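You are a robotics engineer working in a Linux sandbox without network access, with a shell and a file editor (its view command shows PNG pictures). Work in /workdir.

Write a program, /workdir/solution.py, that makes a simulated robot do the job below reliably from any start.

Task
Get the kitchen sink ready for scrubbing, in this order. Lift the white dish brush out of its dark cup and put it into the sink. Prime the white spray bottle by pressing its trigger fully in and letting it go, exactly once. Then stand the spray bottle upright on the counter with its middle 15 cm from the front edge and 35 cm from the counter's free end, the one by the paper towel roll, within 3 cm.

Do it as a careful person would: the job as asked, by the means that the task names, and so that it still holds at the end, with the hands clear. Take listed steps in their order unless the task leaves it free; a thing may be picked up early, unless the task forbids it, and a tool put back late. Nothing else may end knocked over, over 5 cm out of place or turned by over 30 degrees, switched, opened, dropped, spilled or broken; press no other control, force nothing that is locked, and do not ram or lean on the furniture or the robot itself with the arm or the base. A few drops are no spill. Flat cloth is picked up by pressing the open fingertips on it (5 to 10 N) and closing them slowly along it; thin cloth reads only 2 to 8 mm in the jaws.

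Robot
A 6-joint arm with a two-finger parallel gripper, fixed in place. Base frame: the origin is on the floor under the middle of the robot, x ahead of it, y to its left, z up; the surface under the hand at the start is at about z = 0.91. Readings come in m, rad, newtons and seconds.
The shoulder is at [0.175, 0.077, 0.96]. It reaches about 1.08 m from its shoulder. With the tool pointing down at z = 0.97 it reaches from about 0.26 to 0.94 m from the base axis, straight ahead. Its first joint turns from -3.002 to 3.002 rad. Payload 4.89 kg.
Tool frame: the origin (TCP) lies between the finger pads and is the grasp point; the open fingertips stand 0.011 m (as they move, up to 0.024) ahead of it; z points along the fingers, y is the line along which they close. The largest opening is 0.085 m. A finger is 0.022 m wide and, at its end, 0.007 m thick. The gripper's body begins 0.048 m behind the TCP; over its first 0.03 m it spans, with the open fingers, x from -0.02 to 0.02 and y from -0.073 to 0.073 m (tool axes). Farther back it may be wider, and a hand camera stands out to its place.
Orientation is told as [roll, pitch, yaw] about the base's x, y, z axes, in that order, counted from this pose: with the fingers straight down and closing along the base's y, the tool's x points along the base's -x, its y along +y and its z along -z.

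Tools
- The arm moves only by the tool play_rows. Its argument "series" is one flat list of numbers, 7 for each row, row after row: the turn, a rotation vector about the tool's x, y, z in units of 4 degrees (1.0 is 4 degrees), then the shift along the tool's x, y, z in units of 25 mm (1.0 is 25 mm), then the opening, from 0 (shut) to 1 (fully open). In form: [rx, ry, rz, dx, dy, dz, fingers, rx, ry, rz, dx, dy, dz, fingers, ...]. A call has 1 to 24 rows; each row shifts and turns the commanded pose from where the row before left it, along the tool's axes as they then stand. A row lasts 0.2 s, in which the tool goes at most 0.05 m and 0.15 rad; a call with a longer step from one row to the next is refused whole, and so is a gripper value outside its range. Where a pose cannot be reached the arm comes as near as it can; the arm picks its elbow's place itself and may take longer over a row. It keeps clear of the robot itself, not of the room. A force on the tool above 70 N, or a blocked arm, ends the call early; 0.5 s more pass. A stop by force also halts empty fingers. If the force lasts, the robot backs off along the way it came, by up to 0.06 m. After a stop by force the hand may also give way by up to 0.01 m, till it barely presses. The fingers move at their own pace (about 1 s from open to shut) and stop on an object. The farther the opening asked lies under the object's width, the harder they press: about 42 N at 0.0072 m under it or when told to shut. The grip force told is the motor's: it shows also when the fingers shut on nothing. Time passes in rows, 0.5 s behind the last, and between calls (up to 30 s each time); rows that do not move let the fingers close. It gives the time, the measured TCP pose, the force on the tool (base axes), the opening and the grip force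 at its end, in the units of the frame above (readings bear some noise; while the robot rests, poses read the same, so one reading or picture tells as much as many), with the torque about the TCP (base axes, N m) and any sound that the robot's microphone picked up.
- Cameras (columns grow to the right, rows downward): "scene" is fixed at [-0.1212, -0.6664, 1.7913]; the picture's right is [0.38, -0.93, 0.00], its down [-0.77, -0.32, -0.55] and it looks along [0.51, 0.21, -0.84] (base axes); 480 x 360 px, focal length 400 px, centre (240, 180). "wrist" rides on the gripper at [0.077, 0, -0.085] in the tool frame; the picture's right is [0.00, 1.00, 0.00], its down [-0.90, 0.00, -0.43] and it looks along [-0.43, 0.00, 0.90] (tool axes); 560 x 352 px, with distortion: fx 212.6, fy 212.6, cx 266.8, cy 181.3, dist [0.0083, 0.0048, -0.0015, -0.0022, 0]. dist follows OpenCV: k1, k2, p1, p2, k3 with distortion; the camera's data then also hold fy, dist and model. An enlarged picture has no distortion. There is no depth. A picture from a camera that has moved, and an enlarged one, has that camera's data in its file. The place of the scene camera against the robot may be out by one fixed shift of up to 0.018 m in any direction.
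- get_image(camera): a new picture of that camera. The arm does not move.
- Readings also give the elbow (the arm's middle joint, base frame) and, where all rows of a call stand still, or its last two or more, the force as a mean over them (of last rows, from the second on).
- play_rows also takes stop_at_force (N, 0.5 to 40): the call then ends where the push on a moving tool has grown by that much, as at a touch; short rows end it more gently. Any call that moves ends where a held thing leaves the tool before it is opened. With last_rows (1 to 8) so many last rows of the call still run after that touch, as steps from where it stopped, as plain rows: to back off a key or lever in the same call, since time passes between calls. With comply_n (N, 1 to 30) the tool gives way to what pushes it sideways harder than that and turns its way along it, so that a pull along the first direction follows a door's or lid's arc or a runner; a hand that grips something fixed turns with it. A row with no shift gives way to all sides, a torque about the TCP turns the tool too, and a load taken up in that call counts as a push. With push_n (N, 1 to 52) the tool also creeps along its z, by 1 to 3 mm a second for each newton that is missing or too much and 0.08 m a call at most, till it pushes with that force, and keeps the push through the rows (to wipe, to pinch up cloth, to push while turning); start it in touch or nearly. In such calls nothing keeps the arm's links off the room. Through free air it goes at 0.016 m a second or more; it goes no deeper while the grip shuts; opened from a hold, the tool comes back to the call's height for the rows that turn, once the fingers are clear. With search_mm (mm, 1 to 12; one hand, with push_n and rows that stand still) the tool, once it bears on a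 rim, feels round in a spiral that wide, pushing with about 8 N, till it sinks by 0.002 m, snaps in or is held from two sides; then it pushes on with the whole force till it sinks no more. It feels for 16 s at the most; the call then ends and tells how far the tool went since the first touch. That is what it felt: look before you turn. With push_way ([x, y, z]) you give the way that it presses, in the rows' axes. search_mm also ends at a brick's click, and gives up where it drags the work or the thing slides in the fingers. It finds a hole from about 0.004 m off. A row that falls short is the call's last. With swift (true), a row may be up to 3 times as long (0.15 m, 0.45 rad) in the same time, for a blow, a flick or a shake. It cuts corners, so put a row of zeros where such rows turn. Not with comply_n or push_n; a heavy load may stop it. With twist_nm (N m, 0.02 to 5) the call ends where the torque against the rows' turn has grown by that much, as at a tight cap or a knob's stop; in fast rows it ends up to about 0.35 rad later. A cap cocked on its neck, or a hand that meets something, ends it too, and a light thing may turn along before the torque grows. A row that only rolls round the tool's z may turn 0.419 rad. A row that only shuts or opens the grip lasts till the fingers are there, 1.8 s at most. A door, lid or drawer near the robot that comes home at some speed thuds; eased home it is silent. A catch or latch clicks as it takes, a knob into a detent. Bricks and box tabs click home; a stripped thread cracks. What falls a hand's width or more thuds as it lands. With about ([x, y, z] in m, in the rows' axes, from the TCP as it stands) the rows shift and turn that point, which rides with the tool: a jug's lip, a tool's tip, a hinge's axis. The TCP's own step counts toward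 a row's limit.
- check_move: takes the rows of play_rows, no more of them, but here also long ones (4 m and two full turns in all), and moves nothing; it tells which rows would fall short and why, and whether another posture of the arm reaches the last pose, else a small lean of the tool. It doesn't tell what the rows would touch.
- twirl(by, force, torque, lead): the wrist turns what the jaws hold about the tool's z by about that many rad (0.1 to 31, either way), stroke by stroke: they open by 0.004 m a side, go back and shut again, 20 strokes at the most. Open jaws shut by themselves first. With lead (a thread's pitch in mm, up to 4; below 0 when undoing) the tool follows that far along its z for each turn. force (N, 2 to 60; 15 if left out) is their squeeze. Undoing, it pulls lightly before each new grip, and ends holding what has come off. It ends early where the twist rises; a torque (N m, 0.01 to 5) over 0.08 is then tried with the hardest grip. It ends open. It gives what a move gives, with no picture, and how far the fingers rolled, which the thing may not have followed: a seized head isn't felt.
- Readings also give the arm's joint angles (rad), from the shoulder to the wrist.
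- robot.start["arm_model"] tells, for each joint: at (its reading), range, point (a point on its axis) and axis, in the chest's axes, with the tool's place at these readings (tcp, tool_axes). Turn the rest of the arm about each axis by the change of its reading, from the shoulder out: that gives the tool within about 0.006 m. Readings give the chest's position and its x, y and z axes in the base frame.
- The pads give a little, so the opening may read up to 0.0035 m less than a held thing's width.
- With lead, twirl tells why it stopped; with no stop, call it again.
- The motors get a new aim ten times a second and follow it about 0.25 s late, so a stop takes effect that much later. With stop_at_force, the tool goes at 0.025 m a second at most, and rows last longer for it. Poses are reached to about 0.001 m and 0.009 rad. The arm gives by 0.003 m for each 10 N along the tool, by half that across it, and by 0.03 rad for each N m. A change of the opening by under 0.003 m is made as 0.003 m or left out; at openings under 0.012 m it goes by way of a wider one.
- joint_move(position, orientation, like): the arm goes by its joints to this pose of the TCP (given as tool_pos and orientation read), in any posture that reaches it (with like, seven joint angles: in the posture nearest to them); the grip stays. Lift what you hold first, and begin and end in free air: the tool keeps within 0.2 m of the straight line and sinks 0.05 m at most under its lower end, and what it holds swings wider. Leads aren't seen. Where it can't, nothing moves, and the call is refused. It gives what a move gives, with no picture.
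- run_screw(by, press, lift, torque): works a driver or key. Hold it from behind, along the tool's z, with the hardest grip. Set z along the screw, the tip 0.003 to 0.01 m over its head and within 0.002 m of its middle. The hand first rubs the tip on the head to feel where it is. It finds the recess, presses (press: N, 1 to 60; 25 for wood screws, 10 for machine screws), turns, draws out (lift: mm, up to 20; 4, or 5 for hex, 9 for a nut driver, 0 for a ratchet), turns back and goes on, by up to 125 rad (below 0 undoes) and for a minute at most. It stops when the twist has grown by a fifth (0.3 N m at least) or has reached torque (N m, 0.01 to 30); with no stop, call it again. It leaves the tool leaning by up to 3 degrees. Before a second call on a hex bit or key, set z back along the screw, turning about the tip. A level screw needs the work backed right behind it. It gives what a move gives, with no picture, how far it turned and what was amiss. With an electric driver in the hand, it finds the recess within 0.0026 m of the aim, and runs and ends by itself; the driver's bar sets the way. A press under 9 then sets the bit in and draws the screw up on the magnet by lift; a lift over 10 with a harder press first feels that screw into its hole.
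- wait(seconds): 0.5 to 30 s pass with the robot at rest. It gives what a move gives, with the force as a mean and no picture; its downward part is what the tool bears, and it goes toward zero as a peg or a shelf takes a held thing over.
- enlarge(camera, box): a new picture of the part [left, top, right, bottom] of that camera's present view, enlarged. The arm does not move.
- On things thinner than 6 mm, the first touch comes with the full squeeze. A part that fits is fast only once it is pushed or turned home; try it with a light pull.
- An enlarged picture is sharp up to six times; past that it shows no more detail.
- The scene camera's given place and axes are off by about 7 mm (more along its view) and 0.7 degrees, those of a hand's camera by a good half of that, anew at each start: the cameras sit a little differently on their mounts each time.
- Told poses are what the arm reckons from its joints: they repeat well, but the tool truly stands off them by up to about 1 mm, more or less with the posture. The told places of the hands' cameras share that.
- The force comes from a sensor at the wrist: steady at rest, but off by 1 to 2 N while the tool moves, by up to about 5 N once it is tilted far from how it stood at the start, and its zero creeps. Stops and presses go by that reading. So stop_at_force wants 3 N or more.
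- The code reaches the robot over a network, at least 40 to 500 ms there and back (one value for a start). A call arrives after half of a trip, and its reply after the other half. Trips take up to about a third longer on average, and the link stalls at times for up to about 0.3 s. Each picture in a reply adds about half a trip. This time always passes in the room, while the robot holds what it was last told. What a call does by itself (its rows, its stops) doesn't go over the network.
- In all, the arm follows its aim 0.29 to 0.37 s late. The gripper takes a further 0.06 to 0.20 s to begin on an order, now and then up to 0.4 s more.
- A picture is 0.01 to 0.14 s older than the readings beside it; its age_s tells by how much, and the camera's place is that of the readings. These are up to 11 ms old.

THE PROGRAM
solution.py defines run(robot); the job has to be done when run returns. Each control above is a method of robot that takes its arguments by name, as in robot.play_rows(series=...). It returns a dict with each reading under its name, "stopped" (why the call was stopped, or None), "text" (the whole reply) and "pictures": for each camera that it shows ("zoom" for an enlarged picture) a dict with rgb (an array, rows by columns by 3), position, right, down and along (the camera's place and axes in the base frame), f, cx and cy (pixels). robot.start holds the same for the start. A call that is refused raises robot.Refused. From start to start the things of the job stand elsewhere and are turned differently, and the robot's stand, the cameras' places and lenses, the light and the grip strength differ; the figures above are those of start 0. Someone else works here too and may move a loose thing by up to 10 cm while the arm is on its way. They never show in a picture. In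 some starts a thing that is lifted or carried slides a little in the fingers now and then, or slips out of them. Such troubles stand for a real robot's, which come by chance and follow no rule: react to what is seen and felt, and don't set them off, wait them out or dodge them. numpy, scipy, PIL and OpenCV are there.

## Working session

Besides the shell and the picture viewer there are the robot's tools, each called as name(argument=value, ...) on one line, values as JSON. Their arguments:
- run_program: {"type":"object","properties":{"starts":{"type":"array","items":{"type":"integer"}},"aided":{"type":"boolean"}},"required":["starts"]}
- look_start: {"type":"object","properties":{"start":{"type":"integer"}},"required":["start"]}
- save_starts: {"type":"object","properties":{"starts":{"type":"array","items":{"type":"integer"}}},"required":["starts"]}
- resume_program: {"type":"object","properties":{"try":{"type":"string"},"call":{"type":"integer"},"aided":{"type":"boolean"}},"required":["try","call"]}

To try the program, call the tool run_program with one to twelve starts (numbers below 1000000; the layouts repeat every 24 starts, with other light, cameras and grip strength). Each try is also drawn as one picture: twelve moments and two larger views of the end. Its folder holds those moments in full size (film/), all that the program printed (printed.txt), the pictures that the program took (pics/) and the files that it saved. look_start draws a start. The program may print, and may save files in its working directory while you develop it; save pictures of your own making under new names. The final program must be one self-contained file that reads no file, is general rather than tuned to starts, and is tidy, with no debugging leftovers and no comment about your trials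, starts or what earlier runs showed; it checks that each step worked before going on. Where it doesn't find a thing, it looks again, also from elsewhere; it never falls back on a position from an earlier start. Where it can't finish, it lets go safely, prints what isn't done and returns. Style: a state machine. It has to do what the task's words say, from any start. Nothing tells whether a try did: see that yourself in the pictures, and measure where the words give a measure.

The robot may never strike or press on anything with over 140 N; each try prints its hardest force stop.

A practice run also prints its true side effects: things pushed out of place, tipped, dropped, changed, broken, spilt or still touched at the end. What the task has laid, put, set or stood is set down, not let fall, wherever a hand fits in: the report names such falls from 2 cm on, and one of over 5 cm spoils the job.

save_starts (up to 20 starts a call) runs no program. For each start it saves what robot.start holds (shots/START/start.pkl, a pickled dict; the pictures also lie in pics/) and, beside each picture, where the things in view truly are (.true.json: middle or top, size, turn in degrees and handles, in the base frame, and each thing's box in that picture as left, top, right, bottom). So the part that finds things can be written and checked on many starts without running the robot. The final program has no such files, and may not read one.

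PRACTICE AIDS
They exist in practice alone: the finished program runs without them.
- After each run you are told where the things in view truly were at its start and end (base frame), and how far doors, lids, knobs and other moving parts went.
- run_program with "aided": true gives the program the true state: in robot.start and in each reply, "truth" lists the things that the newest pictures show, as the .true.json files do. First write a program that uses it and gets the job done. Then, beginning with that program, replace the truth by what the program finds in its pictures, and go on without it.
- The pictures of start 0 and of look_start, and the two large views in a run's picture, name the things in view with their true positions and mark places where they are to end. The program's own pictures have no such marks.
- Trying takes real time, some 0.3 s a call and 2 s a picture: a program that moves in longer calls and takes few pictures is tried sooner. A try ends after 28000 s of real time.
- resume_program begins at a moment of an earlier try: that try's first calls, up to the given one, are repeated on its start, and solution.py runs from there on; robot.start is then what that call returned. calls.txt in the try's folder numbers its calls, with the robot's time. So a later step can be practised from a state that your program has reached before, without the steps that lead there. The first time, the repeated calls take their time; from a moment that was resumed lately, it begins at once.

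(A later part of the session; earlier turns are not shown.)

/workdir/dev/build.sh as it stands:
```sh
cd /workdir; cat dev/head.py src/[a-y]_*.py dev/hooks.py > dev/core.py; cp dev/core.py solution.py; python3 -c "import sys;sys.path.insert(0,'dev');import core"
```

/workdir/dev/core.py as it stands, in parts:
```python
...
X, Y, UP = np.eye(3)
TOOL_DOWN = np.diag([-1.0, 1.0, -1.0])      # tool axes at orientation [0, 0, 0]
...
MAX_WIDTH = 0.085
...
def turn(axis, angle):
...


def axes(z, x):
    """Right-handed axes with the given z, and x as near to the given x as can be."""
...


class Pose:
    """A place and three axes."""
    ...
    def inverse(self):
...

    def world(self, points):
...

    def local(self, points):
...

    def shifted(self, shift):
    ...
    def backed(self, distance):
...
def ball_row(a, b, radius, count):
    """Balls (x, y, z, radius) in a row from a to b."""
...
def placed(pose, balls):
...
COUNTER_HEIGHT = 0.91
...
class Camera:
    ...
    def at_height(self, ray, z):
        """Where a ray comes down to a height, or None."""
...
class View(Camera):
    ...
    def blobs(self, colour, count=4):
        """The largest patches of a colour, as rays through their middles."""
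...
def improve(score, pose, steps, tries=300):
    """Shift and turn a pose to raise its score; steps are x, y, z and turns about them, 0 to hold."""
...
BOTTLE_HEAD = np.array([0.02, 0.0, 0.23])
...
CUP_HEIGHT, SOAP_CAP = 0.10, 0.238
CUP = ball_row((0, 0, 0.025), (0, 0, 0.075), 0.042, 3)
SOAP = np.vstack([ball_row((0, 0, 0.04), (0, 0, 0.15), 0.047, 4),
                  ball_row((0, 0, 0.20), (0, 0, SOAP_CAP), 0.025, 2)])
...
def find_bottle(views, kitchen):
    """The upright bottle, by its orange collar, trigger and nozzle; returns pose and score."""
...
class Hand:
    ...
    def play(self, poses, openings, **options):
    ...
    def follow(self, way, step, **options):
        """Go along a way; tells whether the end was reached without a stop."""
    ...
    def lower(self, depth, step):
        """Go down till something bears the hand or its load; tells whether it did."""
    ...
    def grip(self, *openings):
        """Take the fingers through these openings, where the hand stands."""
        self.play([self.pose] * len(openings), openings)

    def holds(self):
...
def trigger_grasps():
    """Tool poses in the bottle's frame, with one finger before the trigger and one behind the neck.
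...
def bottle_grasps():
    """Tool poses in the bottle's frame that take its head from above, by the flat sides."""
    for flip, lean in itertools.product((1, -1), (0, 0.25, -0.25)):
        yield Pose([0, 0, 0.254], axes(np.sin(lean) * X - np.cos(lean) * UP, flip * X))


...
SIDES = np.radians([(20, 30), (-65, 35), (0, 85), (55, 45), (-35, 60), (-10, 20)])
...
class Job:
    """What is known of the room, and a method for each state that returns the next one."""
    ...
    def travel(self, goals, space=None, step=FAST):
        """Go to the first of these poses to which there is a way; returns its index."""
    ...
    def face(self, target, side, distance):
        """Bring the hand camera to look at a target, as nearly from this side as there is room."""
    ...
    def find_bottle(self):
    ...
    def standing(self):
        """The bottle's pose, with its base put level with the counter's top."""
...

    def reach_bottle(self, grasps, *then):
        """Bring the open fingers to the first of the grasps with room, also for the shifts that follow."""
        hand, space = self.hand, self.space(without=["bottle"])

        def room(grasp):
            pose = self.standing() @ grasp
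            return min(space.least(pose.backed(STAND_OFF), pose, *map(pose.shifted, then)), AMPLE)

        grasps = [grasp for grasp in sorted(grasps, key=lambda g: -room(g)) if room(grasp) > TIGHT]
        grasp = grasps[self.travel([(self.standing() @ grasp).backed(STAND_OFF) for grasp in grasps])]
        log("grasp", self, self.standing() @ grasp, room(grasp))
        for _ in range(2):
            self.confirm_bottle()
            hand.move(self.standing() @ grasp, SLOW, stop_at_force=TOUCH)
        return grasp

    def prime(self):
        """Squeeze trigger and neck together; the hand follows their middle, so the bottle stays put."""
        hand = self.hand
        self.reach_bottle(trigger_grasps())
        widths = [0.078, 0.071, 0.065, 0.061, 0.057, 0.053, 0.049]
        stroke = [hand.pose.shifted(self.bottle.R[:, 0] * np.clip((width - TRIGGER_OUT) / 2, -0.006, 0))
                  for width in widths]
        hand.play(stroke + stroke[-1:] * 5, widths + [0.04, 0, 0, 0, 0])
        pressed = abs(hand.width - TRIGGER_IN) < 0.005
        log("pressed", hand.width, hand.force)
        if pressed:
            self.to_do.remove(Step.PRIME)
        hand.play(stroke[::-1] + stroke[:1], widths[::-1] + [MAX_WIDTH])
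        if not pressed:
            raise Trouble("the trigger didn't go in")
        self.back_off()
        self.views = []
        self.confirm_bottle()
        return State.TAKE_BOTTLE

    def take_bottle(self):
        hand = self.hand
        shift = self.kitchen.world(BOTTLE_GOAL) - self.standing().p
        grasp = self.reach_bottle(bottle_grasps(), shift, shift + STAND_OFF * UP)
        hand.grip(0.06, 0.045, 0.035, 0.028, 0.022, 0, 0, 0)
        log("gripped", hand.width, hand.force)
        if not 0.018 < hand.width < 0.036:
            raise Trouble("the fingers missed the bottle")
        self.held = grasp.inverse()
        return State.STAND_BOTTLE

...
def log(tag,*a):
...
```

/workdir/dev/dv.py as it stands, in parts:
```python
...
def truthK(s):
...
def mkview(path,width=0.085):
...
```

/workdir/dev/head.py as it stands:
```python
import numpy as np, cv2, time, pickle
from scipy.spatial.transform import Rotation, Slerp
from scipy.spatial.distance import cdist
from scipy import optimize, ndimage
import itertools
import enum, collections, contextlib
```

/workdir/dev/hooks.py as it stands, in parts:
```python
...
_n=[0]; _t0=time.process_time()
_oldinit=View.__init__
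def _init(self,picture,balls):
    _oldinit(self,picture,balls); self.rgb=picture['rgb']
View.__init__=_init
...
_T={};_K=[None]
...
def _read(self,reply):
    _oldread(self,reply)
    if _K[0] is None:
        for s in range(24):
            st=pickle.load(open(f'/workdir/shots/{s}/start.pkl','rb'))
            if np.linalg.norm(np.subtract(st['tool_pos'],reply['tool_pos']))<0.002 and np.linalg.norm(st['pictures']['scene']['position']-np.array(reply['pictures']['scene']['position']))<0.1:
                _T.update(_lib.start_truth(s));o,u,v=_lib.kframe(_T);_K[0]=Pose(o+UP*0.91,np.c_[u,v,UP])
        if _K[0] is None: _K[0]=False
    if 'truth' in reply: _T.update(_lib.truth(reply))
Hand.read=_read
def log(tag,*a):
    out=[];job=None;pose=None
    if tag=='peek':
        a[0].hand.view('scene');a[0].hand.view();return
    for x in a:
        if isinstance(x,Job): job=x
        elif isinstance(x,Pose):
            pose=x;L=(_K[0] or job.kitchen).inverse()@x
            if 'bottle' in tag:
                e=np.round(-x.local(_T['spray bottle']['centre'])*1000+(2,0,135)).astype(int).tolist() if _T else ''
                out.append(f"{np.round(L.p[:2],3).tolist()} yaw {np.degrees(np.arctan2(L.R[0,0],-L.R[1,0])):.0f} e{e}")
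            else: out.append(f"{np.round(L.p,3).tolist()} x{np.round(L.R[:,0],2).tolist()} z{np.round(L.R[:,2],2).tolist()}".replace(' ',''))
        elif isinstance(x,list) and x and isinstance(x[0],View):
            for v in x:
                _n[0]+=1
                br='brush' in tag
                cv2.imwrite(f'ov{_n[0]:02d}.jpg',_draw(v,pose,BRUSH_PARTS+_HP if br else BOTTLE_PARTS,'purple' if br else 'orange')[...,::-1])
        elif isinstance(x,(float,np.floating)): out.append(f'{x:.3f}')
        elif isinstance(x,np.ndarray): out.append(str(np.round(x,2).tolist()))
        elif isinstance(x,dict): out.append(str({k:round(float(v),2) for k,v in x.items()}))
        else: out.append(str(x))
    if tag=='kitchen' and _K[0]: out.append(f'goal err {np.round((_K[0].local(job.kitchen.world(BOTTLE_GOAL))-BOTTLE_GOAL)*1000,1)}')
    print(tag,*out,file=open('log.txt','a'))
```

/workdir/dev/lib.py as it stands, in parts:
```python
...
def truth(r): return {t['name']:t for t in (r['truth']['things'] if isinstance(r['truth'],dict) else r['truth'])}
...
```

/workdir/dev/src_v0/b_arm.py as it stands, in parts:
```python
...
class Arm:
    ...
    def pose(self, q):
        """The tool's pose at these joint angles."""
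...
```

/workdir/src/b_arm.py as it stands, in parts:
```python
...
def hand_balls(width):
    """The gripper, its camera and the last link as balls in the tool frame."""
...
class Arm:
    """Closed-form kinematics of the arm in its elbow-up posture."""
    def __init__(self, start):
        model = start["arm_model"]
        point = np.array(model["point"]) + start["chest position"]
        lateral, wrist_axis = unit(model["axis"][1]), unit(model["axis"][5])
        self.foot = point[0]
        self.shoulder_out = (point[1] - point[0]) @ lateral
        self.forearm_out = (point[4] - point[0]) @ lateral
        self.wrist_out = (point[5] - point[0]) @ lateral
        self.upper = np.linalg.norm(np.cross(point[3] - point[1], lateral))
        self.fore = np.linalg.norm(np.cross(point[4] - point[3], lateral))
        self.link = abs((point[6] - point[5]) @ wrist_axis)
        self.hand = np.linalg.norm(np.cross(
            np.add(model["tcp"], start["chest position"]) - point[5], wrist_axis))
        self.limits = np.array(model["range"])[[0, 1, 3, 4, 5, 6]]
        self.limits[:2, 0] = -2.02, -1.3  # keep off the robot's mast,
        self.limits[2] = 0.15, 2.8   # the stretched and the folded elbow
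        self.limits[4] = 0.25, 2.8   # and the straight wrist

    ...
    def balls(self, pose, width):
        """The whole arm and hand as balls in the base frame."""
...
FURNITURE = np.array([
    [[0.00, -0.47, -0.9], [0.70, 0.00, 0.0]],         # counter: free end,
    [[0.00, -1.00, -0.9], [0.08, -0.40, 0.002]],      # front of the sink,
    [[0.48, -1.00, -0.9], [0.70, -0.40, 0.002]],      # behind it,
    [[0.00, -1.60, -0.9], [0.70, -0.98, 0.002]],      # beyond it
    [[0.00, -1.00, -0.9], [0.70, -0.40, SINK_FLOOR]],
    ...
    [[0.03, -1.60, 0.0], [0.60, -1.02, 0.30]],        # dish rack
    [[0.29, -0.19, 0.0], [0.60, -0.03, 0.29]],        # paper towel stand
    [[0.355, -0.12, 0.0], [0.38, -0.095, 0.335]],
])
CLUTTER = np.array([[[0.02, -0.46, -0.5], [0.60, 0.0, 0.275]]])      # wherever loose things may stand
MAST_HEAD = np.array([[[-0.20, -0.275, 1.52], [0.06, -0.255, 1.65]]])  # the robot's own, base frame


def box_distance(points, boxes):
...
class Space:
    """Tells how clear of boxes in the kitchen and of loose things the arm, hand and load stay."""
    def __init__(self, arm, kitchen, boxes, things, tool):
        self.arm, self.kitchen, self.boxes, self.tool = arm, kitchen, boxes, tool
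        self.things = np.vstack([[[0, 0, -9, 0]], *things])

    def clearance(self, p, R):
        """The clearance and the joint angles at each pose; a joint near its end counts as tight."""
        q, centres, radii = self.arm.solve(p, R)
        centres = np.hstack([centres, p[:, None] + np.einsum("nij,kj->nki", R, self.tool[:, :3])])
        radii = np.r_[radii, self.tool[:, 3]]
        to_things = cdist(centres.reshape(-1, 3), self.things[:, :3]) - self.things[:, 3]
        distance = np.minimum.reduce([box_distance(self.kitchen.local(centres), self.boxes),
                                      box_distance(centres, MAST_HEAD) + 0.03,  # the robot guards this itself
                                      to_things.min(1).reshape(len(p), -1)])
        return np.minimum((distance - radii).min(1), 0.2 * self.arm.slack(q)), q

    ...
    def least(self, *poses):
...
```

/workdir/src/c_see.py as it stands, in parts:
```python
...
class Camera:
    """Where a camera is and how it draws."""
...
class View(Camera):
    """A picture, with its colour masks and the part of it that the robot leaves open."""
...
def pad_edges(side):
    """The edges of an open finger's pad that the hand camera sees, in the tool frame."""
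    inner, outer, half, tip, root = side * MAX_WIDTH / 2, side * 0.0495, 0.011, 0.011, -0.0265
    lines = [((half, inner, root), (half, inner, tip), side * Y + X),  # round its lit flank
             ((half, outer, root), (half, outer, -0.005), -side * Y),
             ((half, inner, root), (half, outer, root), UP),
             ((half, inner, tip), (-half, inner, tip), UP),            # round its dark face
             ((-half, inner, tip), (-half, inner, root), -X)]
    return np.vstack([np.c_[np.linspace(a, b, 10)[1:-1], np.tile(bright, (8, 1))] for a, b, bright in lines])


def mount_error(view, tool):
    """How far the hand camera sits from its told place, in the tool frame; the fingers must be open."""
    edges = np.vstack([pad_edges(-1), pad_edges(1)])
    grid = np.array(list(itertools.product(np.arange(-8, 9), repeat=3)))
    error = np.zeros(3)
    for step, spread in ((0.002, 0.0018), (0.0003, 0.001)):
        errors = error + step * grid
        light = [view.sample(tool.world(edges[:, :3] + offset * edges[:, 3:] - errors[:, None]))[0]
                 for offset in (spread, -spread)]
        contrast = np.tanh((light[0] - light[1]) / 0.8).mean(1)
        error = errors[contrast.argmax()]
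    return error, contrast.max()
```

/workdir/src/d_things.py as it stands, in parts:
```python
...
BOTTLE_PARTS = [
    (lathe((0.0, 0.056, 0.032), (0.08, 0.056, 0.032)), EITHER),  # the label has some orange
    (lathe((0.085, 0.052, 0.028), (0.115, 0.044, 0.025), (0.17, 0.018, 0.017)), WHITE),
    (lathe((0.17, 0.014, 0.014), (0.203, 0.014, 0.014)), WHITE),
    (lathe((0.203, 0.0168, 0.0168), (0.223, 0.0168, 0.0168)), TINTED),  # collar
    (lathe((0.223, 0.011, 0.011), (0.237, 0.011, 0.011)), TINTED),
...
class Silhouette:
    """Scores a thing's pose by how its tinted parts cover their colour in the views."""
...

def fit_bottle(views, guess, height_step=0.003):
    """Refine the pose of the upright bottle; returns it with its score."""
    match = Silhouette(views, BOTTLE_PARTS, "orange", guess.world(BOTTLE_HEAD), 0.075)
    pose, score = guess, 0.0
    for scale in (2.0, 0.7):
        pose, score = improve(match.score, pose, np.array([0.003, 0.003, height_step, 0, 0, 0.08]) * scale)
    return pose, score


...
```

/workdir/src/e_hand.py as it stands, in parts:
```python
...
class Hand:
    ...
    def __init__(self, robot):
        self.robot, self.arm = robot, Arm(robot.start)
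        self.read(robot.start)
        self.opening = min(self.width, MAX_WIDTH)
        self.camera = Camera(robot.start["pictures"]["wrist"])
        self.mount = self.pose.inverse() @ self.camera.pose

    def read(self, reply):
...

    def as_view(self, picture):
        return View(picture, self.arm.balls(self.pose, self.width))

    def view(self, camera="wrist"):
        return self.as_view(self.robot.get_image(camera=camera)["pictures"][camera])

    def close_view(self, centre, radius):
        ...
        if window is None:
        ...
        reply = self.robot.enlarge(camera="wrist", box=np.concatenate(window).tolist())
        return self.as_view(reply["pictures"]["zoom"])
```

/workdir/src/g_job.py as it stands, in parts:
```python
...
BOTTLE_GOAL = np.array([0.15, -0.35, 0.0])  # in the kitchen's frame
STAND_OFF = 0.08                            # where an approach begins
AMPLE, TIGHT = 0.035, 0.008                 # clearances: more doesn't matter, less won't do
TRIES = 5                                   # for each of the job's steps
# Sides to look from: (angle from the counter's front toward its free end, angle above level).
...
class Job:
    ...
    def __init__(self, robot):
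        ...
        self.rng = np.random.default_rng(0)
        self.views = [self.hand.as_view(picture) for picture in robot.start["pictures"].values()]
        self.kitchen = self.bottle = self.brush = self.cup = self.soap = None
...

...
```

```bash
cd /workdir && cat > dev/ed.py <<'E'
def sub(f,a,b,n=1):
    f='/workdir/src/'+f if '/' not in f else f
    s=open(f).read(); assert s.count(a)>=1,(f,a); open(f,'w').write(s.replace(a,b,n))
E
python3 - <<'E'
import sys;sys.path.insert(0,'dev')
from ed import sub
sub('b_arm.py','''MAST_HEAD = np.array([[[-0.20, -0.275, 1.52], [0.06, -0.255, 1.65]]])  # the robot's own, base frame
''','''MAST = ball_row((0.061, -0.19, 1.621), (-0.085, -0.148, 1.336), 0.006, 12)  # the robot's own, base frame
''')
sub('b_arm.py','''CLUTTER = np.array([[[0.02, -0.46, -0.5], [0.60, 0.0, 0.275]]])      # wherever''','''CLUTTER = np.array([[[0.02, -0.46, -0.5], [0.60, 0.0, 0.275]]])  # wherever''')
sub('b_arm.py','''np.vstack([[[0, 0, -9, 0]], *things])''','''np.vstack([MAST, *things])''')
sub('b_arm.py','''        distance = np.minimum.reduce([box_distance(self.kitchen.local(centres), self.boxes),
                                      box_distance(centres, MAST_HEAD) + 0.03,  # the robot guards this itself
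                                      to_things.min(1).reshape(len(p), -1)])
''','''        distance = np.minimum(box_distance(self.kitchen.local(centres), self.boxes),
                              to_things.min(1).reshape(len(p), -1))
''')
sub('b_arm.py','''self.limits[4] = 0.25, 2.8   #''','''self.limits[4] = 0.25, 2.7   #''')
sub('b_arm.py','''    [[0.29, -0.19, 0.0], [0.60, -0.03, 0.29]],        # paper towel stand
''','''    [[0.29, -0.155, 0.0], [0.60, -0.06, 0.29]],       # paper towel stand
    [[0.315, -0.186, 0.0], [0.60, -0.03, 0.29]],
''')
sub('c_see.py','side * 0.0495, 0.011, 0.011, -0.0265','side * 0.049, 0.011, 0.0105, -0.0265')
sub('c_see.py','''    return error, contrast.max()
''','''    return error if contrast.max() > 0.5 else np.zeros(3)
''')
sub('e_hand.py','''        self.camera = Camera(robot.start["pictures"]["wrist"])
        self.mount = self.pose.inverse() @ self.camera.pose
''','''        self.camera = View(robot.start["pictures"]["wrist"], [])
        self.mount = self.pose.inverse() @ self.camera.pose
        self.mount_error = mount_error(self.camera, self.pose)
''')
sub('e_hand.py','''    def as_view(self, picture):
        return View(picture, self.arm.balls(self.pose, self.width))

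    def view(self, camera="wrist"):
        return self.as_view(self.robot.get_image(camera=camera)["pictures"][camera])
''','''    def as_view(self, camera, picture):
        if camera == "wrist":
            picture = dict(picture, position=picture["position"] + self.pose.R @ self.mount_error)
        return View(picture, self.arm.balls(self.pose, self.width))

    def view(self, camera="wrist"):
        return self.as_view(camera, self.robot.get_image(camera=camera)["pictures"][camera])
''')
sub('e_hand.py','''self.as_view(reply["pictures"]["zoom"])''','''self.as_view("wrist", reply["pictures"]["zoom"])''')
sub('g_job.py','''[self.hand.as_view(picture) for picture in robot.start["pictures"].values()]''','''[self.hand.as_view(*named) for named in robot.start["pictures"].items()]''')
E
sh dev/build.sh; cat > dev/rooms.py <<'E'
from dv import *
def things(s):
    K,T=truthK(s);b=T['spray bottle'];R=turn(UP,np.radians(b['yaw']-180))
    return K,T
for s in range(24):
    K,T=truthK(s);st=pickle.load(open(f'shots/{s}/start.pkl','rb'));arm=Arm(st)
    c=np.array(T['spray bottle']['centre']);B=Pose([*c[:2],0.91],K.R@turn(UP,-np.pi/2))
    th=[placed(Pose(K.world([0.389,-0.25,0]),np.eye(3)),SOAP),placed(Pose(K.world([0.356,-0.373,0]),np.eye(3)),CUP)]
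    shift=K.world(BOTTLE_GOAL)-B.p;out=f'{s} {np.round(K.local(c)[:2],2)}'
    for w in(0.085,0.055):
        sp=Space(arm,K,FURNITURE,th,hand_balls(w))
        out+=' '+str([int(1000*sp.least((B@g).backed(STAND_OFF),B@g,(B@g).shifted(shift),(B@g).shifted(shift+0.08*UP))) for g in bottle_grasps()])
    sp=Space(arm,K,FURNITURE,th,hand_balls(0.085))
    out+=' '+str([int(1000*sp.least((B@g).backed(STAND_OFF),B@g)) for g in trigger_grasps()][:3])
    print(out)
E
python3 dev/rooms.py
```

```text
0 [ 0.2  -0.19] [36, 29, 43, 36, 29, 43] [45, 36, 53, 45, 36, 53] [64, 85, 85]
1 [ 0.1  -0.18] [78, 93, 69, 78, 93, 69] [78, 93, 69, 78, 93, 69] [34, 58, 83]
2 [ 0.17 -0.2 ] [58, 52, 64, 58, 52, 64] [66, 59, 69, 66, 59, 69] [54, 80, 109]
3 [ 0.21 -0.18] [11, 5, 19, 11, 5, 19] [23, 18, 28, 23, 18, 28] [67, 67, 67]
4 [ 0.19 -0.17] [28, 26, 32, 28, 26, 32] [40, 37, 45, 40, 37, 45] [60, 86, 91]
5 [ 0.18 -0.19] [40, 35, 46, 40, 35, 46] [50, 44, 58, 50, 44, 58] [52, 78, 96]
6 [ 0.13 -0.2 ] [89, 87, 76, 89, 87, 76] [89, 93, 76, 89, 93, 76] [41, 67, 95]
7 [ 0.14 -0.2 ] [88, 84, 76, 88, 84, 76] [89, 91, 76, 89, 91, 76] [41, 68, 95]
8 [ 0.21 -0.19] [26, 18, 33, 26, 18, 33] [35, 25, 43, 35, 25, 43] [69, 71, 71]
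9 [ 0.05 -0.19] [105, 90, 125, 105, 90, 125] [105, 90, 125, 105, 90, 125] [-1000, 13, 64]
10 [ 0.09 -0.17] [79, 93, 69, 79, 93, 69] [79, 93, 69, 79, 93, 69] [31, 55, 80]
11 [ 0.18 -0.17] [37, 34, 41, 37, 34, 41] [48, 45, 53, 48, 45, 53] [59, 85, 99]
12 [ 0.2  -0.18] [21, 17, 27, 21, 17, 27] [33, 28, 39, 33, 28, 39] [66, 81, 80]
13 [ 0.16 -0.19] [54, 61, 43, 54, 61, 43] [54, 68, 43, 54, 68, 43] [11, 40, 73]
14 [ 0.14 -0.17] [70, 72, 62, 70, 72, 62] [70, 81, 62, 70, 81, 62] [46, 72, 100]
15 [ 0.18 -0.17] [36, 35, 39, 36, 35, 39] [48, 46, 51, 48, 46, 51] [59, 84, 100]
16 [ 0.11 -0.17] [78, 93, 69, 78, 93, 69] [78, 93, 69, 78, 93, 69] [35, 60, 86]
17 [ 0.09 -0.19] [78, 93, 69, 78, 93, 69] [78, 93, 69, 78, 93, 69] [25, 55, 80]
18 [ 0.19 -0.19] [42, 36, 49, 42, 36, 49] [51, 43, 60, 51, 43, 60] [60, 85, 93]
19 [ 0.16 -0.2 ] [71, 66, 76, 71, 66, 76] [79, 72, 87, 79, 72, 87] [43, 69, 97]
20 [ 0.22 -0.17] [3, 0, 10, 3, 0, 10] [16, 13, 21, 16, 13, 21] [64, 64, 63]
21 [ 0.17 -0.17] [51, 50, 53, 51, 50, 53] [61, 60, 61, 61, 60, 61] [38, 63, 89]
22 [ 0.17 -0.19] [59, 55, 65, 59, 55, 65] [68, 62, 69, 68, 62, 69] [52, 78, 108]
23 [ 0.22 -0.18] [7, 0, 16, 7, 0, 16] [17, 11, 23, 17, 11, 23] [60, 59, 59]
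```

```bash
cd /workdir && python3 - <<'E'
import sys;sys.path.insert(0,'dev')
from ed import sub
sub('f_grasp.py','(0, 0.25, -0.25)):','(0, 0.25, -0.25, 0.5, -0.5)):')
sub('g_job.py','''    def reach_bottle(self, grasps, *then):
        """Bring the open fingers to the first of the grasps with room, also for the shifts that follow."""
        hand, space = self.hand, self.space(without=["bottle"])
''','''    def reach_bottle(self, grasps, opening, *then):
        """Bring the open fingers to the first of the grasps with room, also for the shifts that follow."""
        hand, space = self.hand, self.space(opening, without=["bottle"])
''')
sub('g_job.py','''        grasp = grasps[self.travel([(self.standing() @ grasp).backed(STAND_OFF) for grasp in grasps])]
        log("grasp", self, self.standing() @ grasp, room(grasp))
''','''        grasp = grasps[self.travel([(self.standing() @ grasp).backed(STAND_OFF) for grasp in grasps])]
        log("grasp", self, self.standing() @ grasp, room(grasp))
        hand.grip(opening)
''')
sub('g_job.py','self.reach_bottle(trigger_grasps())','self.reach_bottle(trigger_grasps(), MAX_WIDTH)')
sub('g_job.py','self.reach_bottle(bottle_grasps(), shift,','self.reach_bottle(bottle_grasps(), 0.055, shift,')
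sub('g_job.py','hand.grip(0.06, 0.045, 0.035, 0.028, 0.022, 0, 0, 0)','hand.grip(0.045, 0.035, 0.028, 0.022, 0, 0, 0)')
sub('e_hand.py','''        self.play([self.pose] * len(openings), openings)
''','''        if openings != (self.opening,):
            self.play([self.pose] * len(openings), openings)
''')
E
sh dev/build.sh; cat > dev/fake.py <<'E'
from dv import *
import core
core.log=lambda *a:None
class FH:
    def __init__(s,arm,pose): s.arm,s.pose,s.width,s.opening=arm,pose,0.085,0.085
    def can_follow(s,w): return True
    def go(s,w,step,**k): s.pose=Pose(w[0][-1],w[1][-1])
    def move(s,g,step,**k): s.pose=g
def fakejob(s,seed=0):
    K,T=truthK(s);st=pickle.load(open(f'/workdir/shots/{s}/start.pkl','rb'));j=Job.__new__(Job)
    j.arm=Arm(st);j.hand=FH(j.arm,Pose(st['tool_pos'],Rotation.from_euler('xyz',st['orientation']).as_matrix()@TOOL_DOWN))
    j.rng=np.random.default_rng(seed);j.kitchen=K;c=T['spray bottle']['centre']
    j.bottle=Pose([*c[:2],0.91],K.R@turn(UP,-np.pi/2));j.soap=Pose(K.world([0.389,-0.25,0]),np.eye(3));j.cup=Pose(K.world([0.356,-0.373,0]),np.eye(3))
    j.brush=K@Pose([0.272,-0.399,0.225],axes([-0.23,-0.14,0.96],np.array([-0.95,0.25,-0.19])));j.held=None
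    return j
E
cat > dev/t1.py <<'E'
from fake import *
for s in (2,9,20):
  for h in (0.334,0.414,0.494):
    res=[]
    for seed in range(4):
        j=fakejob(s,seed);j.brush=None
        j.hand.pose=Pose(j.bottle.p+h*UP,j.kitchen.R@axes(-UP,np.array([-0.09,-1,0])))
        c=j.space().least(j.hand.pose);t=time.time()
        for side in SIDES[[1,0]]:
            try: j.face(j.bottle.world(BOTTLE_HEAD),side,0.27);res.append('ok')
            except Trouble: res.append('NO')
        res.append(round(time.time()-t,1))
    print(s,h,round(c,3),res)
E
python3 dev/t1.py
```

```text
2 0.334 0.066 ['ok', 'ok', 0.2, 'ok', 'ok', 0.2, 'ok', 'ok', 0.1, 'ok', 'ok', 0.1]
2 0.414 0.112 ['ok', 'ok', 0.1, 'ok', 'ok', 0.1, 'ok', 'ok', 0.2, 'ok', 'ok', 0.1]
2 0.494 0.051 ['ok', 'ok', 0.1, 'ok', 'ok', 0.1, 'ok', 'ok', 0.1, 'ok', 'ok', 0.1]
9 0.334 0.066 ['ok', 'ok', 0.1, 'ok', 'ok', 0.1, 'ok', 'ok', 0.1, 'ok', 'ok', 0.1]
9 0.414 0.11 ['ok', 'ok', 0.1, 'ok', 'ok', 0.1, 'ok', 'ok', 0.1, 'ok', 'ok', 0.1]
9 0.494 0.124 ['ok', 'ok', 0.1, 'ok', 'ok', 0.1, 'ok', 'ok', 0.1, 'ok', 'ok', 0.1]
20 0.334 0.043 ['ok', 'ok', 0.2, 'ok', 'ok', 0.1, 'ok', 'ok', 0.1, 'ok', 'ok', 0.1]
20 0.414 0.093 ['ok', 'ok', 0.1, 'ok', 'ok', 0.1, 'ok', 'ok', 0.1, 'ok', 'ok', 0.2]
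20 0.494 -0.03 ['ok', 'ok', 0.1, 'ok', 'ok', 0.1, 'ok', 'ok', 0.1, 'ok', 'ok', 0.1]
```

```bash
cd /workdir && ls runs/019_start2/pics | grep png | tr '\n' ' '; cat > dev/t2.py <<'E'
from dv import *
import glob
K,T=truthK(2)
for f in sorted(glob.glob('runs/019_start2/pics/*.png'))[-16:]:
    if 'zoom' in f: continue
    v=mkview(f[:-4]);b,sc=find_bottle([v],K)
    caps=[K.local(c).round(3) for c in (v.at_height(ray, COUNTER_HEIGHT + SOAP_CAP) for ray in v.blobs("green", 2)) if c is not None]
    print(f[-14:],b and np.round(K.local(b.p),3),round(sc,2),caps)
E
python3 dev/t2.py; grep -n "" runs/019_start2/log.txt | tail -22 | cut -c1-100; tail -48 runs/019_start2/calls.txt | tr '\n' ';'
```

```text
000_scene.png 000_wrist.png 003_wrist.png 010_wrist.png 027_wrist.png 031_zoom.png 034_zoom.png 039_zoom.png 042_zoom.png 063_zoom.png 067_zoom.png 071_zoom.png 074_zoom.png 078_zoom.png 081_zoom.png 089_zoom.png 092_zoom.png 097_scene.png 098_wrist.png 102_scene.png 103_wrist.png 106_zoom.png 110_zoom.png 113_zoom.png 118_scene.png 119_wrist.png 123_scene.png 124_wrist.png 127_zoom.png 130_zoom.png 134_zoom.png /097_scene.png [ 0.181 -0.194 -0.007] 0.56 [array([ 0.387, -0.26 ,  0.238])]
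/098_wrist.png [ 0.19  -0.173 -0.115] 0.75 [array([ 0.385, -0.242,  0.238])]
/102_scene.png [ 0.188 -0.188 -0.014] 0.61 [array([ 0.387, -0.26 ,  0.238])]
/103_wrist.png [ 0.189 -0.184 -0.016] 0.36 [array([ 0.386, -0.241,  0.238])]
/118_scene.png [ 0.18  -0.194 -0.006] 0.56 [array([ 0.387, -0.26 ,  0.238])]
/119_wrist.png [ 0.175 -0.175 -0.089] 0.82 [array([ 0.385, -0.242,  0.238])]
/123_scene.png [ 0.184 -0.193 -0.007] 0.56 [array([ 0.387, -0.259,  0.238])]
/124_wrist.png [ 0.188 -0.186 -0.003] 0.33 [array([ 0.386, -0.241,  0.238])]
43:TROUBLE the bottle isn't where it was
44:STATE RECOVER
45:STATE FIND_BOTTLE
46:TROUBLE no clear way
47:STATE RECOVER
48:STATE FIND_BOTTLE
49:bottle [0.174, -0.194] yaw -2 e[-3, 1, 9] 0.694
50:STATE TAKE_BOTTLE
51:grasp [0.174,-0.194,0.254]x[-0.03,-1.0,0.0]z[0.0,0.0,-1.0] 0.035
52:confirm bottle [0.169, -0.181] yaw 5 e[-16, -2, -28] 0.846
53:TROUBLE the bottle isn't where it was
54:STATE RECOVER
55:STATE FIND_BOTTLE
56:TROUBLE no clear way
57:STATE RECOVER
58:STATE FIND_BOTTLE
59:bottle [0.176, -0.195] yaw -1 e[-2, 3, 9] 0.701
60:STATE TAKE_BOTTLE
61:grasp [0.176,-0.195,0.254]x[-0.01,-1.0,0.0]z[0.0,0.0,-1.0] 0.035
62:confirm bottle [0.166, -0.181] yaw 8 e[-17, -4, -29] 0.864
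63:TROUBLE the bottle isn't where it was
64:STATE GIVE_UP
66 125.8 s play_rows;67 126.3 s check_move;68 129.4 s play_rows;69 129.8 s enlarge;70 131.0 s check_move;71 135.3 s play_rows;72 135.7 s enlarge;73 136.4 s check_move;74 139.5 s play_rows;75 140.8 s play_rows;76 141.2 s get_image;77 141.8 s get_image;78 142.8 s check_move;79 145.8 s play_rows;80 147.1 s play_rows;81 147.6 s get_image;82 148.2 s get_image;83 149.1 s check_move;84 151.4 s play_rows;85 151.8 s enlarge;86 152.6 s check_move;87 156.2 s play_rows;88 156.6 s enlarge;89 157.6 s check_move;90 161.9 s play_rows;91 162.4 s enlarge;92 163.1 s check_move;93 166.1 s play_rows;94 167.4 s play_rows;95 167.8 s get_image;96 168.5 s get_image;97 169.4 s check_move;98 172.5 s play_rows;99 173.7 s play_rows;100 174.2 s get_image;101 174.8 s get_image;102 175.7 s check_move;103 178.3 s play_rows;104 178.7 s enlarge;105 179.5 s check_move;106 183.0 s play_rows;107 183.4 s enlarge;108 184.4 s check_move;109 188.7 s play_rows;110 189.1 s enlarge;111 189.8 s check_move;112 192.8 s play_rows;113 194.1 s play_rows;
```

```bash
cd /workdir && python3 - <<'E'
import sys;sys.path.insert(0,'dev')
from ed import sub
sub('d_things.py','''def fit_bottle(views, guess, height_step=0.003):
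    """Refine the pose of the upright bottle; returns it with its score."""
    match = Silhouette(views, BOTTLE_PARTS, "orange", guess.world(BOTTLE_HEAD), 0.075)
    pose, score = guess, 0.0
    for scale in (2.0, 0.7):
        pose, score = improve(match.score, pose, np.array([0.003, 0.003, height_step, 0, 0, 0.08]) * scale)
''','''def fit_bottle(views, guess):
    """Refine the pose of the bottle, standing on the counter; returns it with its score."""
    match = Silhouette(views, BOTTLE_PARTS, "orange", guess.world(BOTTLE_HEAD), 0.075)
    pose, score = Pose([*guess.p[:2], COUNTER_HEIGHT], guess.R), 0.0
    steps = np.array([0.003, 0.003, 0.003 * (len(views) > 1), 0, 0, 0.08])  # one view tells no height
    for scale in (2.0, 0.7):
        pose, score = improve(match.score, pose, scale * steps)
''')
E
sh dev/build.sh; cat > dev/rep.py <<'E'
import sys,glob,re
run=sys.argv[1];pat=sys.argv[2] if len(sys.argv)>2 else '.'
for d in sorted(glob.glob(f'/workdir/runs/{run}_start*'),key=lambda d:int(d.split('start')[1])):
    print('==',d.split('/')[-1])
    for l in open(d+'/log.txt'):
        if not l.startswith('STATE') and re.search(pat,l): print(re.sub(r'x\[.*?\]z\[.*?\]','',l.rstrip()).replace("confirm","c")[:120])
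E
```

```text
(no output)
```

run_program(starts=[2,8,20,13], aided=true)

```text
start 2: the program ran to its end; ended at 202 s after 94 calls; force stops 0; side effects: none; picture: runs/021_start2/film.png
truly, at the start (base frame, m): dish brush middle [0.394, -0.613, 1.044], turned -146.0 degrees; kitchen sink middle [0.131, -0.831, 0.826], turned -45.0 degrees; spray bottle trigger middle [0.4, -0.409, 1.135], turned to -0.0 degrees (shut 0.0, open 20.0); spray bottle middle [0.426, -0.383, 1.045], turned 45.0 degrees; kitchen counter top [0.396, -0.382, 0.91], turned -45.0 degrees
truly, at the end (base frame, m): dish brush middle [0.167, -0.859, 0.771], turned -179.0 degrees; kitchen sink middle [0.131, -0.831, 0.826], turned -45.0 degrees; spray bottle trigger middle [0.276, -0.498, 1.135], turned to -0.0 degrees (shut 0.0, open 20.0); spray bottle middle [0.304, -0.475, 1.045], turned 39.0 degrees; kitchen counter top [0.396, -0.382, 0.91], turned -45.0 degrees; cinnamon jar middle [0.544, -0.677, 1.25], turned -145.0 degrees
truly, parts that move: spray bottle trigger turns from 0 (shut) to 20 (open) degrees: -0 at the start, -0 to 20 on the way, -0 at the end; faucet spout turns from -35 (shut) to 35 (open) degrees: 0 at the start, 0 to 0 on the way, 0 at the end; faucet lever turns from 0 (shut) to 30 (open) degrees: -0 at the start, -0 to -0 on the way, -0 at the end; top counter drawer slides from 0 (shut) to 359 (open) mm: 0 at the start, 0 to 0 on the way, 0 at the end; left sink door turns from 0 (shut) to 90 (open) degrees: 0 at the start, 0 to 0 on the way, 0 at the end
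While standing the spray bottle in its place: stopped in row 23: the force on the tool changed by as much as was asked; the commanded pose now lies on the row's line, as far along as the tool got

start 8: the program ran to its end; ended at 157 s after 73 calls; force stops 0; side effects: none; picture: runs/021_start8/film.png
truly, at the start (base frame, m): dish brush middle [0.43, -0.577, 1.044], turned -146.0 degrees; kitchen sink middle [0.166, -0.795, 0.826], turned -45.0 degrees; spray bottle trigger middle [0.467, -0.394, 1.135], turned to -0.0 degrees (shut 0.0, open 20.0); spray bottle middle [0.493, -0.369, 1.045], turned 45.0 degrees; kitchen counter top [0.431, -0.346, 0.91], turned -45.0 degrees; brush cup middle [0.469, -0.6, 0.96], turned -45.0 degrees; ginger jar middle [0.44, -0.781, 1.25], turned -168.0 degrees; chili jar middle [0.486, -0.735, 1.25], turned -148.0 degrees; nutmeg jar middle [0.393, -0.828, 1.25], turned -134.0 degrees; thyme jar middle [0.533, -0.688, 1.25], turned -103.0 degrees; faucet spout middle [0.251, -0.876, 1.049], turned to 0.0 degrees (shut -35.0, open 35.0)
truly, at the end (base frame, m): dish brush middle [0.264, -0.687, 0.771], turned -120.0 degrees; kitchen sink middle [0.166, -0.795, 0.826], turned -45.0 degrees; spray bottle trigger middle [0.311, -0.46, 1.135], turned to -0.0 degrees (shut 0.0, open 20.0); spray bottle middle [0.34, -0.437, 1.045], turned 39.0 degrees; kitchen counter top [0.431, -0.346, 0.91], turned -45.0 degrees
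truly, parts that move: spray bottle trigger turns from 0 (shut) to 20 (open) degrees: -0 at the start, -0 to 20 on the way, -0 at the end; faucet spout turns from -35 (shut) to 35 (open) degrees: 0 at the start, 0 to 0 on the way, 0 at the end; top counter drawer slides from 0 (shut) to 359 (open) mm: 0 at the start, 0 to 0 on the way, 0 at the end; faucet lever turns from 0 (shut) to 30 (open) degrees: -0 at the start, -0 to -0 on the way, -0 at the end; left sink door turns from 0 (shut) to 90 (open) degrees: 0 at the start, 0 to 0 on the way, 0 at the end; middle counter drawer slides from 0 (shut) to 359 (open) mm: 0 at the start, 0 to 0 on the way, 0 at the end

start 20: the program ran to its end; ended at 148 s after 72 calls; force stops 0; side effects: none; picture: runs/021_start20/film.png
truly, at the start (base frame, m): dish brush middle [0.359, -0.648, 1.044], turned -146.0 degrees; kitchen sink middle [0.096, -0.866, 0.826], turned -45.0 degrees; spray bottle trigger middle [0.419, -0.454, 1.135], turned to -0.0 degrees (shut 0.0, open 20.0); spray bottle middle [0.445, -0.428, 1.045], turned 45.0 degrees; kitchen counter top [0.361, -0.417, 0.91], turned -45.0 degrees; brush cup middle [0.399, -0.671, 0.96], turned -45.0 degrees
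truly, at the end (base frame, m): dish brush middle [0.056, -0.815, 0.771], turned 121.0 degrees; kitchen sink middle [0.096, -0.866, 0.826], turned -45.0 degrees; spray bottle trigger middle [0.242, -0.539, 1.135], turned to -0.0 degrees (shut 0.0, open 20.0); spray bottle middle [0.269, -0.514, 1.045], turned 42.0 degrees; kitchen counter top [0.361, -0.417, 0.91], turned -45.0 degrees; paper towel roll middle [0.594, -0.493, 1.058], turned -45.0 degrees; cinnamon jar middle [0.509, -0.712, 1.25], turned -145.0 degrees; dish soap bottle middle [0.508, -0.607, 1.035], turned -75.0 degrees; turmeric jar middle [0.556, -0.665, 1.25], turned -156.0 degrees
truly, parts that move: spray bottle trigger turns from 0 (shut) to 20 (open) degrees: -0 at the start, -0 to 20 on the way, -0 at the end; faucet spout turns from -35 (shut) to 35 (open) degrees: 0 at the start, 0 to 0 on the way, 0 at the end; faucet lever turns from 0 (shut) to 30 (open) degrees: -0 at the start, -0 to -0 on the way, -0 at the end; top counter drawer slides from 0 (shut) to 359 (open) mm: 0 at the start, 0 to 0 on the way, 0 at the end; left sink door turns from 0 (shut) to 90 (open) degrees: 0 at the start, 0 to 0 on the way, 0 at the end

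start 13: the program ran to its end; ended at 138 s after 73 calls; force stops 0; side effects: none; picture: runs/021_start13/film.png
truly, at the start (base frame, m): dish brush middle [0.324, -0.613, 1.044], turned -146.0 degrees; kitchen sink middle [0.06, -0.831, 0.826], turned -45.0 degrees; spray bottle trigger middle [0.325, -0.395, 1.135], turned to -0.0 degrees (shut 0.0, open 20.0); spray bottle middle [0.351, -0.369, 1.045], turned 45.0 degrees; kitchen counter top [0.325, -0.382, 0.91], turned -45.0 degrees; mug middle [-0.249, -1.036, 1.04], turned 125.0 degrees; faucet spout middle [0.145, -0.911, 1.049], turned to 0.0 degrees (shut -35.0, open 35.0); garlic jar middle [0.147, -1.004, 1.249], turned -109.0 degrees; cloves jar middle [0.194, -0.957, 1.25], turned -106.0 degrees; basil jar middle [0.24, -0.91, 1.249], turned -166.0 degrees; basil jar lid middle [0.24, -0.91, 1.291], turned -166.0 degrees; mixing tub middle [-0.135, -1.192, 1.075], turned -45.0 degrees; nutmeg jar middle [0.287, -0.863, 1.25], turned -134.0 degrees
truly, at the end (base frame, m): dish brush middle [0.148, -0.728, 0.771], turned -119.0 degrees; kitchen sink middle [0.06, -0.831, 0.826], turned -45.0 degrees; spray bottle trigger middle [0.204, -0.501, 1.135], turned to -0.0 degrees (shut 0.0, open 20.0); spray bottle middle [0.231, -0.476, 1.045], turned 42.0 degrees; kitchen counter top [0.325, -0.382, 0.91], turned -45.0 degrees; paper towel roll middle [0.559, -0.457, 1.058], turned -45.0 degrees; cinnamon jar middle [0.474, -0.677, 1.25], turned -145.0 degrees; turmeric jar middle [0.52, -0.63, 1.25], turned -156.0 degrees; dish soap bottle middle [0.473, -0.572, 1.035], turned -75.0 degrees
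truly, parts that move: spray bottle trigger turns from 0 (shut) to 20 (open) degrees: -0 at the start, -0 to 20 on the way, -0 at the end; faucet spout turns from -35 (shut) to 35 (open) degrees: 0 at the start, 0 to 0 on the way, 0 at the end; faucet lever turns from 0 (shut) to 30 (open) degrees: -0 at the start, -0 to -0 on the way, -0 at the end
```

```bash
cd /workdir; python3 dev/rep.py 021
```

```text
== 021_start2
kitchen {'front': 0.74, 'end': 0.24, 'rim': 1.06} goal err [3.  0.8 0. ]
brush [0.273,-0.4,0.227] 1.626 0.764
grasp [0.268,-0.405,0.226] 11
c brush [0.272,-0.399,0.227] 0.815 0.685
c brush [0.273,-0.398,0.226] 0.823 0.632
gripped 0.033 [-3.4, 1.1, -1.0]
place [0.268,-0.63,-0.132]
touched 0.012 [0.4, 1.4, 1.0] 0.033
laid brush [0.284,-0.627,-0.126] 1.794 0.962
bottle [0.173, -0.196] yaw 0 e[-1, 1, 3] 0.727
grasp [0.17,-0.211,0.197] 0.035
c bottle [0.177, -0.198] yaw -8 e[0, 5, 0] 0.721
  joint bottle [0.173, -0.197] yaw -1 e[-1, 1, 3] 0.722
c bottle [0.172, -0.197] yaw -3 e[-1, 0, 0] 0.684
  joint bottle [0.174, -0.197] yaw -3 e[0, 2, 3] 0.720
pressed 0.049 [-0.3, 2.1, 3.2]
c bottle [0.177, -0.199] yaw -8 e[0, 5, 0] 0.693
grasp [0.174,-0.197,0.254] 0.035
c bottle [0.173, -0.194] yaw -1 e[-4, 2, 0] 0.719
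  joint bottle [0.176, -0.197] yaw -4 e[-1, 4, 3] 0.704
c bottle [0.173, -0.197] yaw -1 e[-1, 1, 0] 0.707
  joint bottle [0.176, -0.197] yaw -3 e[-1, 4, 1] 0.690
gripped 0.024 [-0.6, 0.7, 2.0]
lifted 0.024 [-0.1, 0.1, -8.8]
TROUBLE stopped in row 23: the force on the tool changed by as much as was asked; the commanded pose now lies on the row
bottle [0.164, -0.298] yaw -8 e[1, 4, 2] 0.734
grasp [0.164,-0.298,0.254] 0.035
c bottle [0.165, -0.293] yaw -8 e[-3, 5, 0] 0.740
  joint bottle [0.164, -0.296] yaw -7 e[0, 4, 3] 0.716
c bottle [0.162, -0.296] yaw -5 e[0, 2, 0] 0.725
  joint bottle [0.163, -0.296] yaw -6 e[-1, 3, 2] 0.704
gripped 0.024 [-0.3, 1.9, 0.4]
lifted 0.024 [0.2, 0.3, -8.4]
touched 0.007 [-0.3, 0.5, -6.3] 0.024
c bottle [0.154, -0.347] yaw -7 e[-2, 2, 0] 0.790
c bottle [0.159, -0.35] yaw -7 e[0, 8, 0] 0.795
  joint bottle [0.153, -0.347] yaw -6 e[-2, 2, 3] 0.753
== 021_start8
kitchen {'front': 0.64, 'end': 0.35, 'rim': 0.73} goal err [-0.5  2.9  0. ]
brush [0.273,-0.398,0.228] 1.645 0.750
grasp [0.267,-0.403,0.226] 11
c brush [0.273,-0.398,0.229] 0.792 0.430
c brush [0.273,-0.397,0.229] 0.602 0.388
gripped 0.032 [-3.1, -0.5, 0.0]
place [0.168,-0.583,-0.132]
touched 0.010 [-1.1, -0.4, 0.5] 0.032
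laid brush [0.17,-0.57,-0.12] 1.821 0.930
bottle [0.21, -0.188] yaw -2 e[-2, 0, 4] 0.744
grasp [0.207,-0.203,0.197] 0.035
c bottle [0.209, -0.19] yaw -10 e[-1, -1, 0] 0.663
  joint bottle [0.212, -0.189] yaw -2 e[-1, 1, 4] 0.710
c bottle [0.206, -0.19] yaw -2 e[0, -4, 0] 0.678
  joint bottle [0.212, -0.19] yaw -4 e[-1, 2, 4] 0.724
pressed 0.048 [-0.3, 2.8, 1.6]
c bottle [0.211, -0.188] yaw -10 e[-1, 1, 0] 0.666
grasp [0.212,-0.19,0.254] 0.035
c bottle [0.21, -0.184] yaw -3 e[-4, 1, 0] 0.743
  joint bottle [0.214, -0.187] yaw -6 e[-2, 4, 5] 0.713
c bottle [0.215, -0.183] yaw -6 e[-6, 5, 0] 0.730
  joint bottle [0.213, -0.187] yaw -5 e[-2, 3, 4] 0.700
gripped 0.024 [0.4, 1.2, 0.1]
lifted 0.024 [0.2, 0.0, -7.8]
touched 0.000 [0.2, 0.1, -5.0] 0.024
c bottle [0.15, -0.345] yaw -6 e[-2, 0, 0] 0.804
c bottle [0.159, -0.349] yaw -8 e[0, 10, 0] 0.823
  joint bottle [0.15, -0.346] yaw -7 e[-2, 0, 4] 0.758
== 021_start13
kitchen {'front': 0.72, 'end': 0.25, 'rim': 0.9} goal err [ 2.1 -1.1  0. ]
brush [0.273,-0.399,0.227] 1.598 0.734
grasp [0.268,-0.404,0.225] 11
c brush [0.273,-0.399,0.227] 0.779 0.457
c brush [0.273,-0.399,0.227] 0.623 0.427
gripped 0.032 [-4.1, 5.5, -0.5]
place [0.17,-0.586,-0.13]
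touched 0.008 [-0.9, 1.4, 2.8] 0.032
laid brush [0.168,-0.582,-0.127] 1.881 0.951
bottle [0.161, -0.19] yaw -1 e[0, 2, 3] 0.701
grasp [0.158,-0.205,0.196] 0.035
c bottle [0.165, -0.191] yaw -9 e[-1, 6, 0] 0.697
  joint bottle [0.161, -0.19] yaw -2 e[-1, 2, 3] 0.698
c bottle [0.163, -0.19] yaw -21 e[-2, 3, 0] 0.644
  joint bottle [0.162, -0.19] yaw -2 e[0, 3, 4] 0.686
pressed 0.048 [-1.8, 3.0, 1.6]
c bottle [0.164, -0.191] yaw -9 e[0, 5, 0] 0.690
grasp [0.162,-0.19,0.254] 0.035
c bottle [0.16, -0.187] yaw -2 e[-3, 1, 0] 0.770
  joint bottle [0.161, -0.189] yaw -3 e[-1, 3, 3] 0.724
c bottle [0.161, -0.187] yaw -2 e[-3, 2, 0] 0.711
  joint bottle [0.161, -0.189] yaw -2 e[-1, 2, 2] 0.688
gripped 0.024 [0.1, 0.8, 0.6]
lifted 0.024 [-0.2, 0.0, -8.0]
touched 0.000 [-0.4, -0.3, -4.9] 0.024
c bottle [0.151, -0.349] yaw -2 e[-3, 0, 0] 0.788
c bottle [0.16, -0.355] yaw -5 e[3, 10, 0] 0.794
  joint bottle [0.152, -0.351] yaw -5 e[-1, 2, 3] 0.741
== 021_start20
kitchen {'front': 0.58, 'end': 0.25, 'rim': 0.91} goal err [ 6.3 -3.   0. ]
brush [0.273,-0.401,0.228] 1.662 0.774
grasp [0.267,-0.405,0.229] 6
c brush [0.273,-0.4,0.228] 0.821 0.436
c brush [0.272,-0.4,0.229] 0.769 0.479
gripped 0.032 [0.9, -2.4, 1.4]
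place [0.274,-0.628,-0.131]
touched 0.008 [-0.8, 1.0, 1.2] 0.032
laid brush [0.277,-0.634,-0.127] 1.859 0.930
bottle [0.218, -0.167] yaw -1 e[0, 1, 4] 0.735
grasp [0.215,-0.182,0.197] 0.035
c bottle [0.216, -0.167] yaw -8 e[0, -1, 0] 0.664
  joint bottle [0.219, -0.167] yaw -2 e[0, 2, 4] 0.737
c bottle [0.217, -0.165] yaw -10 e[-1, -1, 0] 0.622
  joint bottle [0.22, -0.167] yaw -3 e[0, 3, 5] 0.724
pressed 0.048 [2.9, 3.0, 4.0]
c bottle [0.218, -0.169] yaw -10 e[1, 1, 0] 0.674
grasp [0.22,-0.167,0.254] 0.029
c bottle [0.219, -0.163] yaw -2 e[-5, 2, 0] 0.761
  joint bottle [0.222, -0.169] yaw -4 e[0, 5, 3] 0.731
c bottle [0.222, -0.162] yaw -5 e[-7, 4, 0] 0.768
  joint bottle [0.22, -0.168] yaw -3 e[0, 3, 2] 0.710
gripped 0.024 [-0.4, -1.7, -0.2]
lifted 0.024 [0.1, -1.2, -8.2]
touched 0.001 [0.1, -1.6, -6.0] 0.024
c bottle [0.153, -0.345] yaw -1 e[-7, -1, 0] 0.779
c bottle [0.165, -0.354] yaw -5 e[2, 11, 0] 0.798
  joint bottle [0.156, -0.351] yaw -4 e[-1, 2, 5] 0.722
```

```bash
cd /workdir && python3 - <<'E'
import sys;sys.path.insert(0,'dev')
from ed import sub
sub('/workdir/dev/hooks.py','''_oldinit(self,picture,balls); self.rgb=picture['rgb']''','''_oldinit(self,picture,balls); self.rgb=picture['rgb']; self.raw=(picture,balls)''')
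sub('/workdir/dev/hooks.py','''                br='brush' in tag
''','''                br='brush' in tag
                pickle.dump((tag,v.raw,dict(_T),pose and (pose.p,pose.R)),open(f'v{_n[0]:02d}.pkl','wb'))
''')
sub('/workdir/dev/hooks.py','''    if 'truth' in reply: _T.update(_lib.truth(reply))
''','''    if 'truth' in reply: _T.update(_lib.truth(reply))
    print(reply['time'],np.round((_K[0].local(self.pose.p) if _K[0] else self.pose.p),3),self.width,self.force,self.stopped,[l for l in reply['text'].split('\\n') if 'sound' in l.lower() or 'heard' in l.lower()],{n[:6]:np.round(_K[0].local(t['centre']),3).tolist() for n,t in _T.items() if _K[0] and n in('spray bottle','dish brush','brush cup','dish soap bottle')},file=open('reads.txt','a'))
''')
sub('g_job.py','TRIES = 5 ','TRIES = 8 ')
E
sh dev/build.sh
```

```text
(no output)
```

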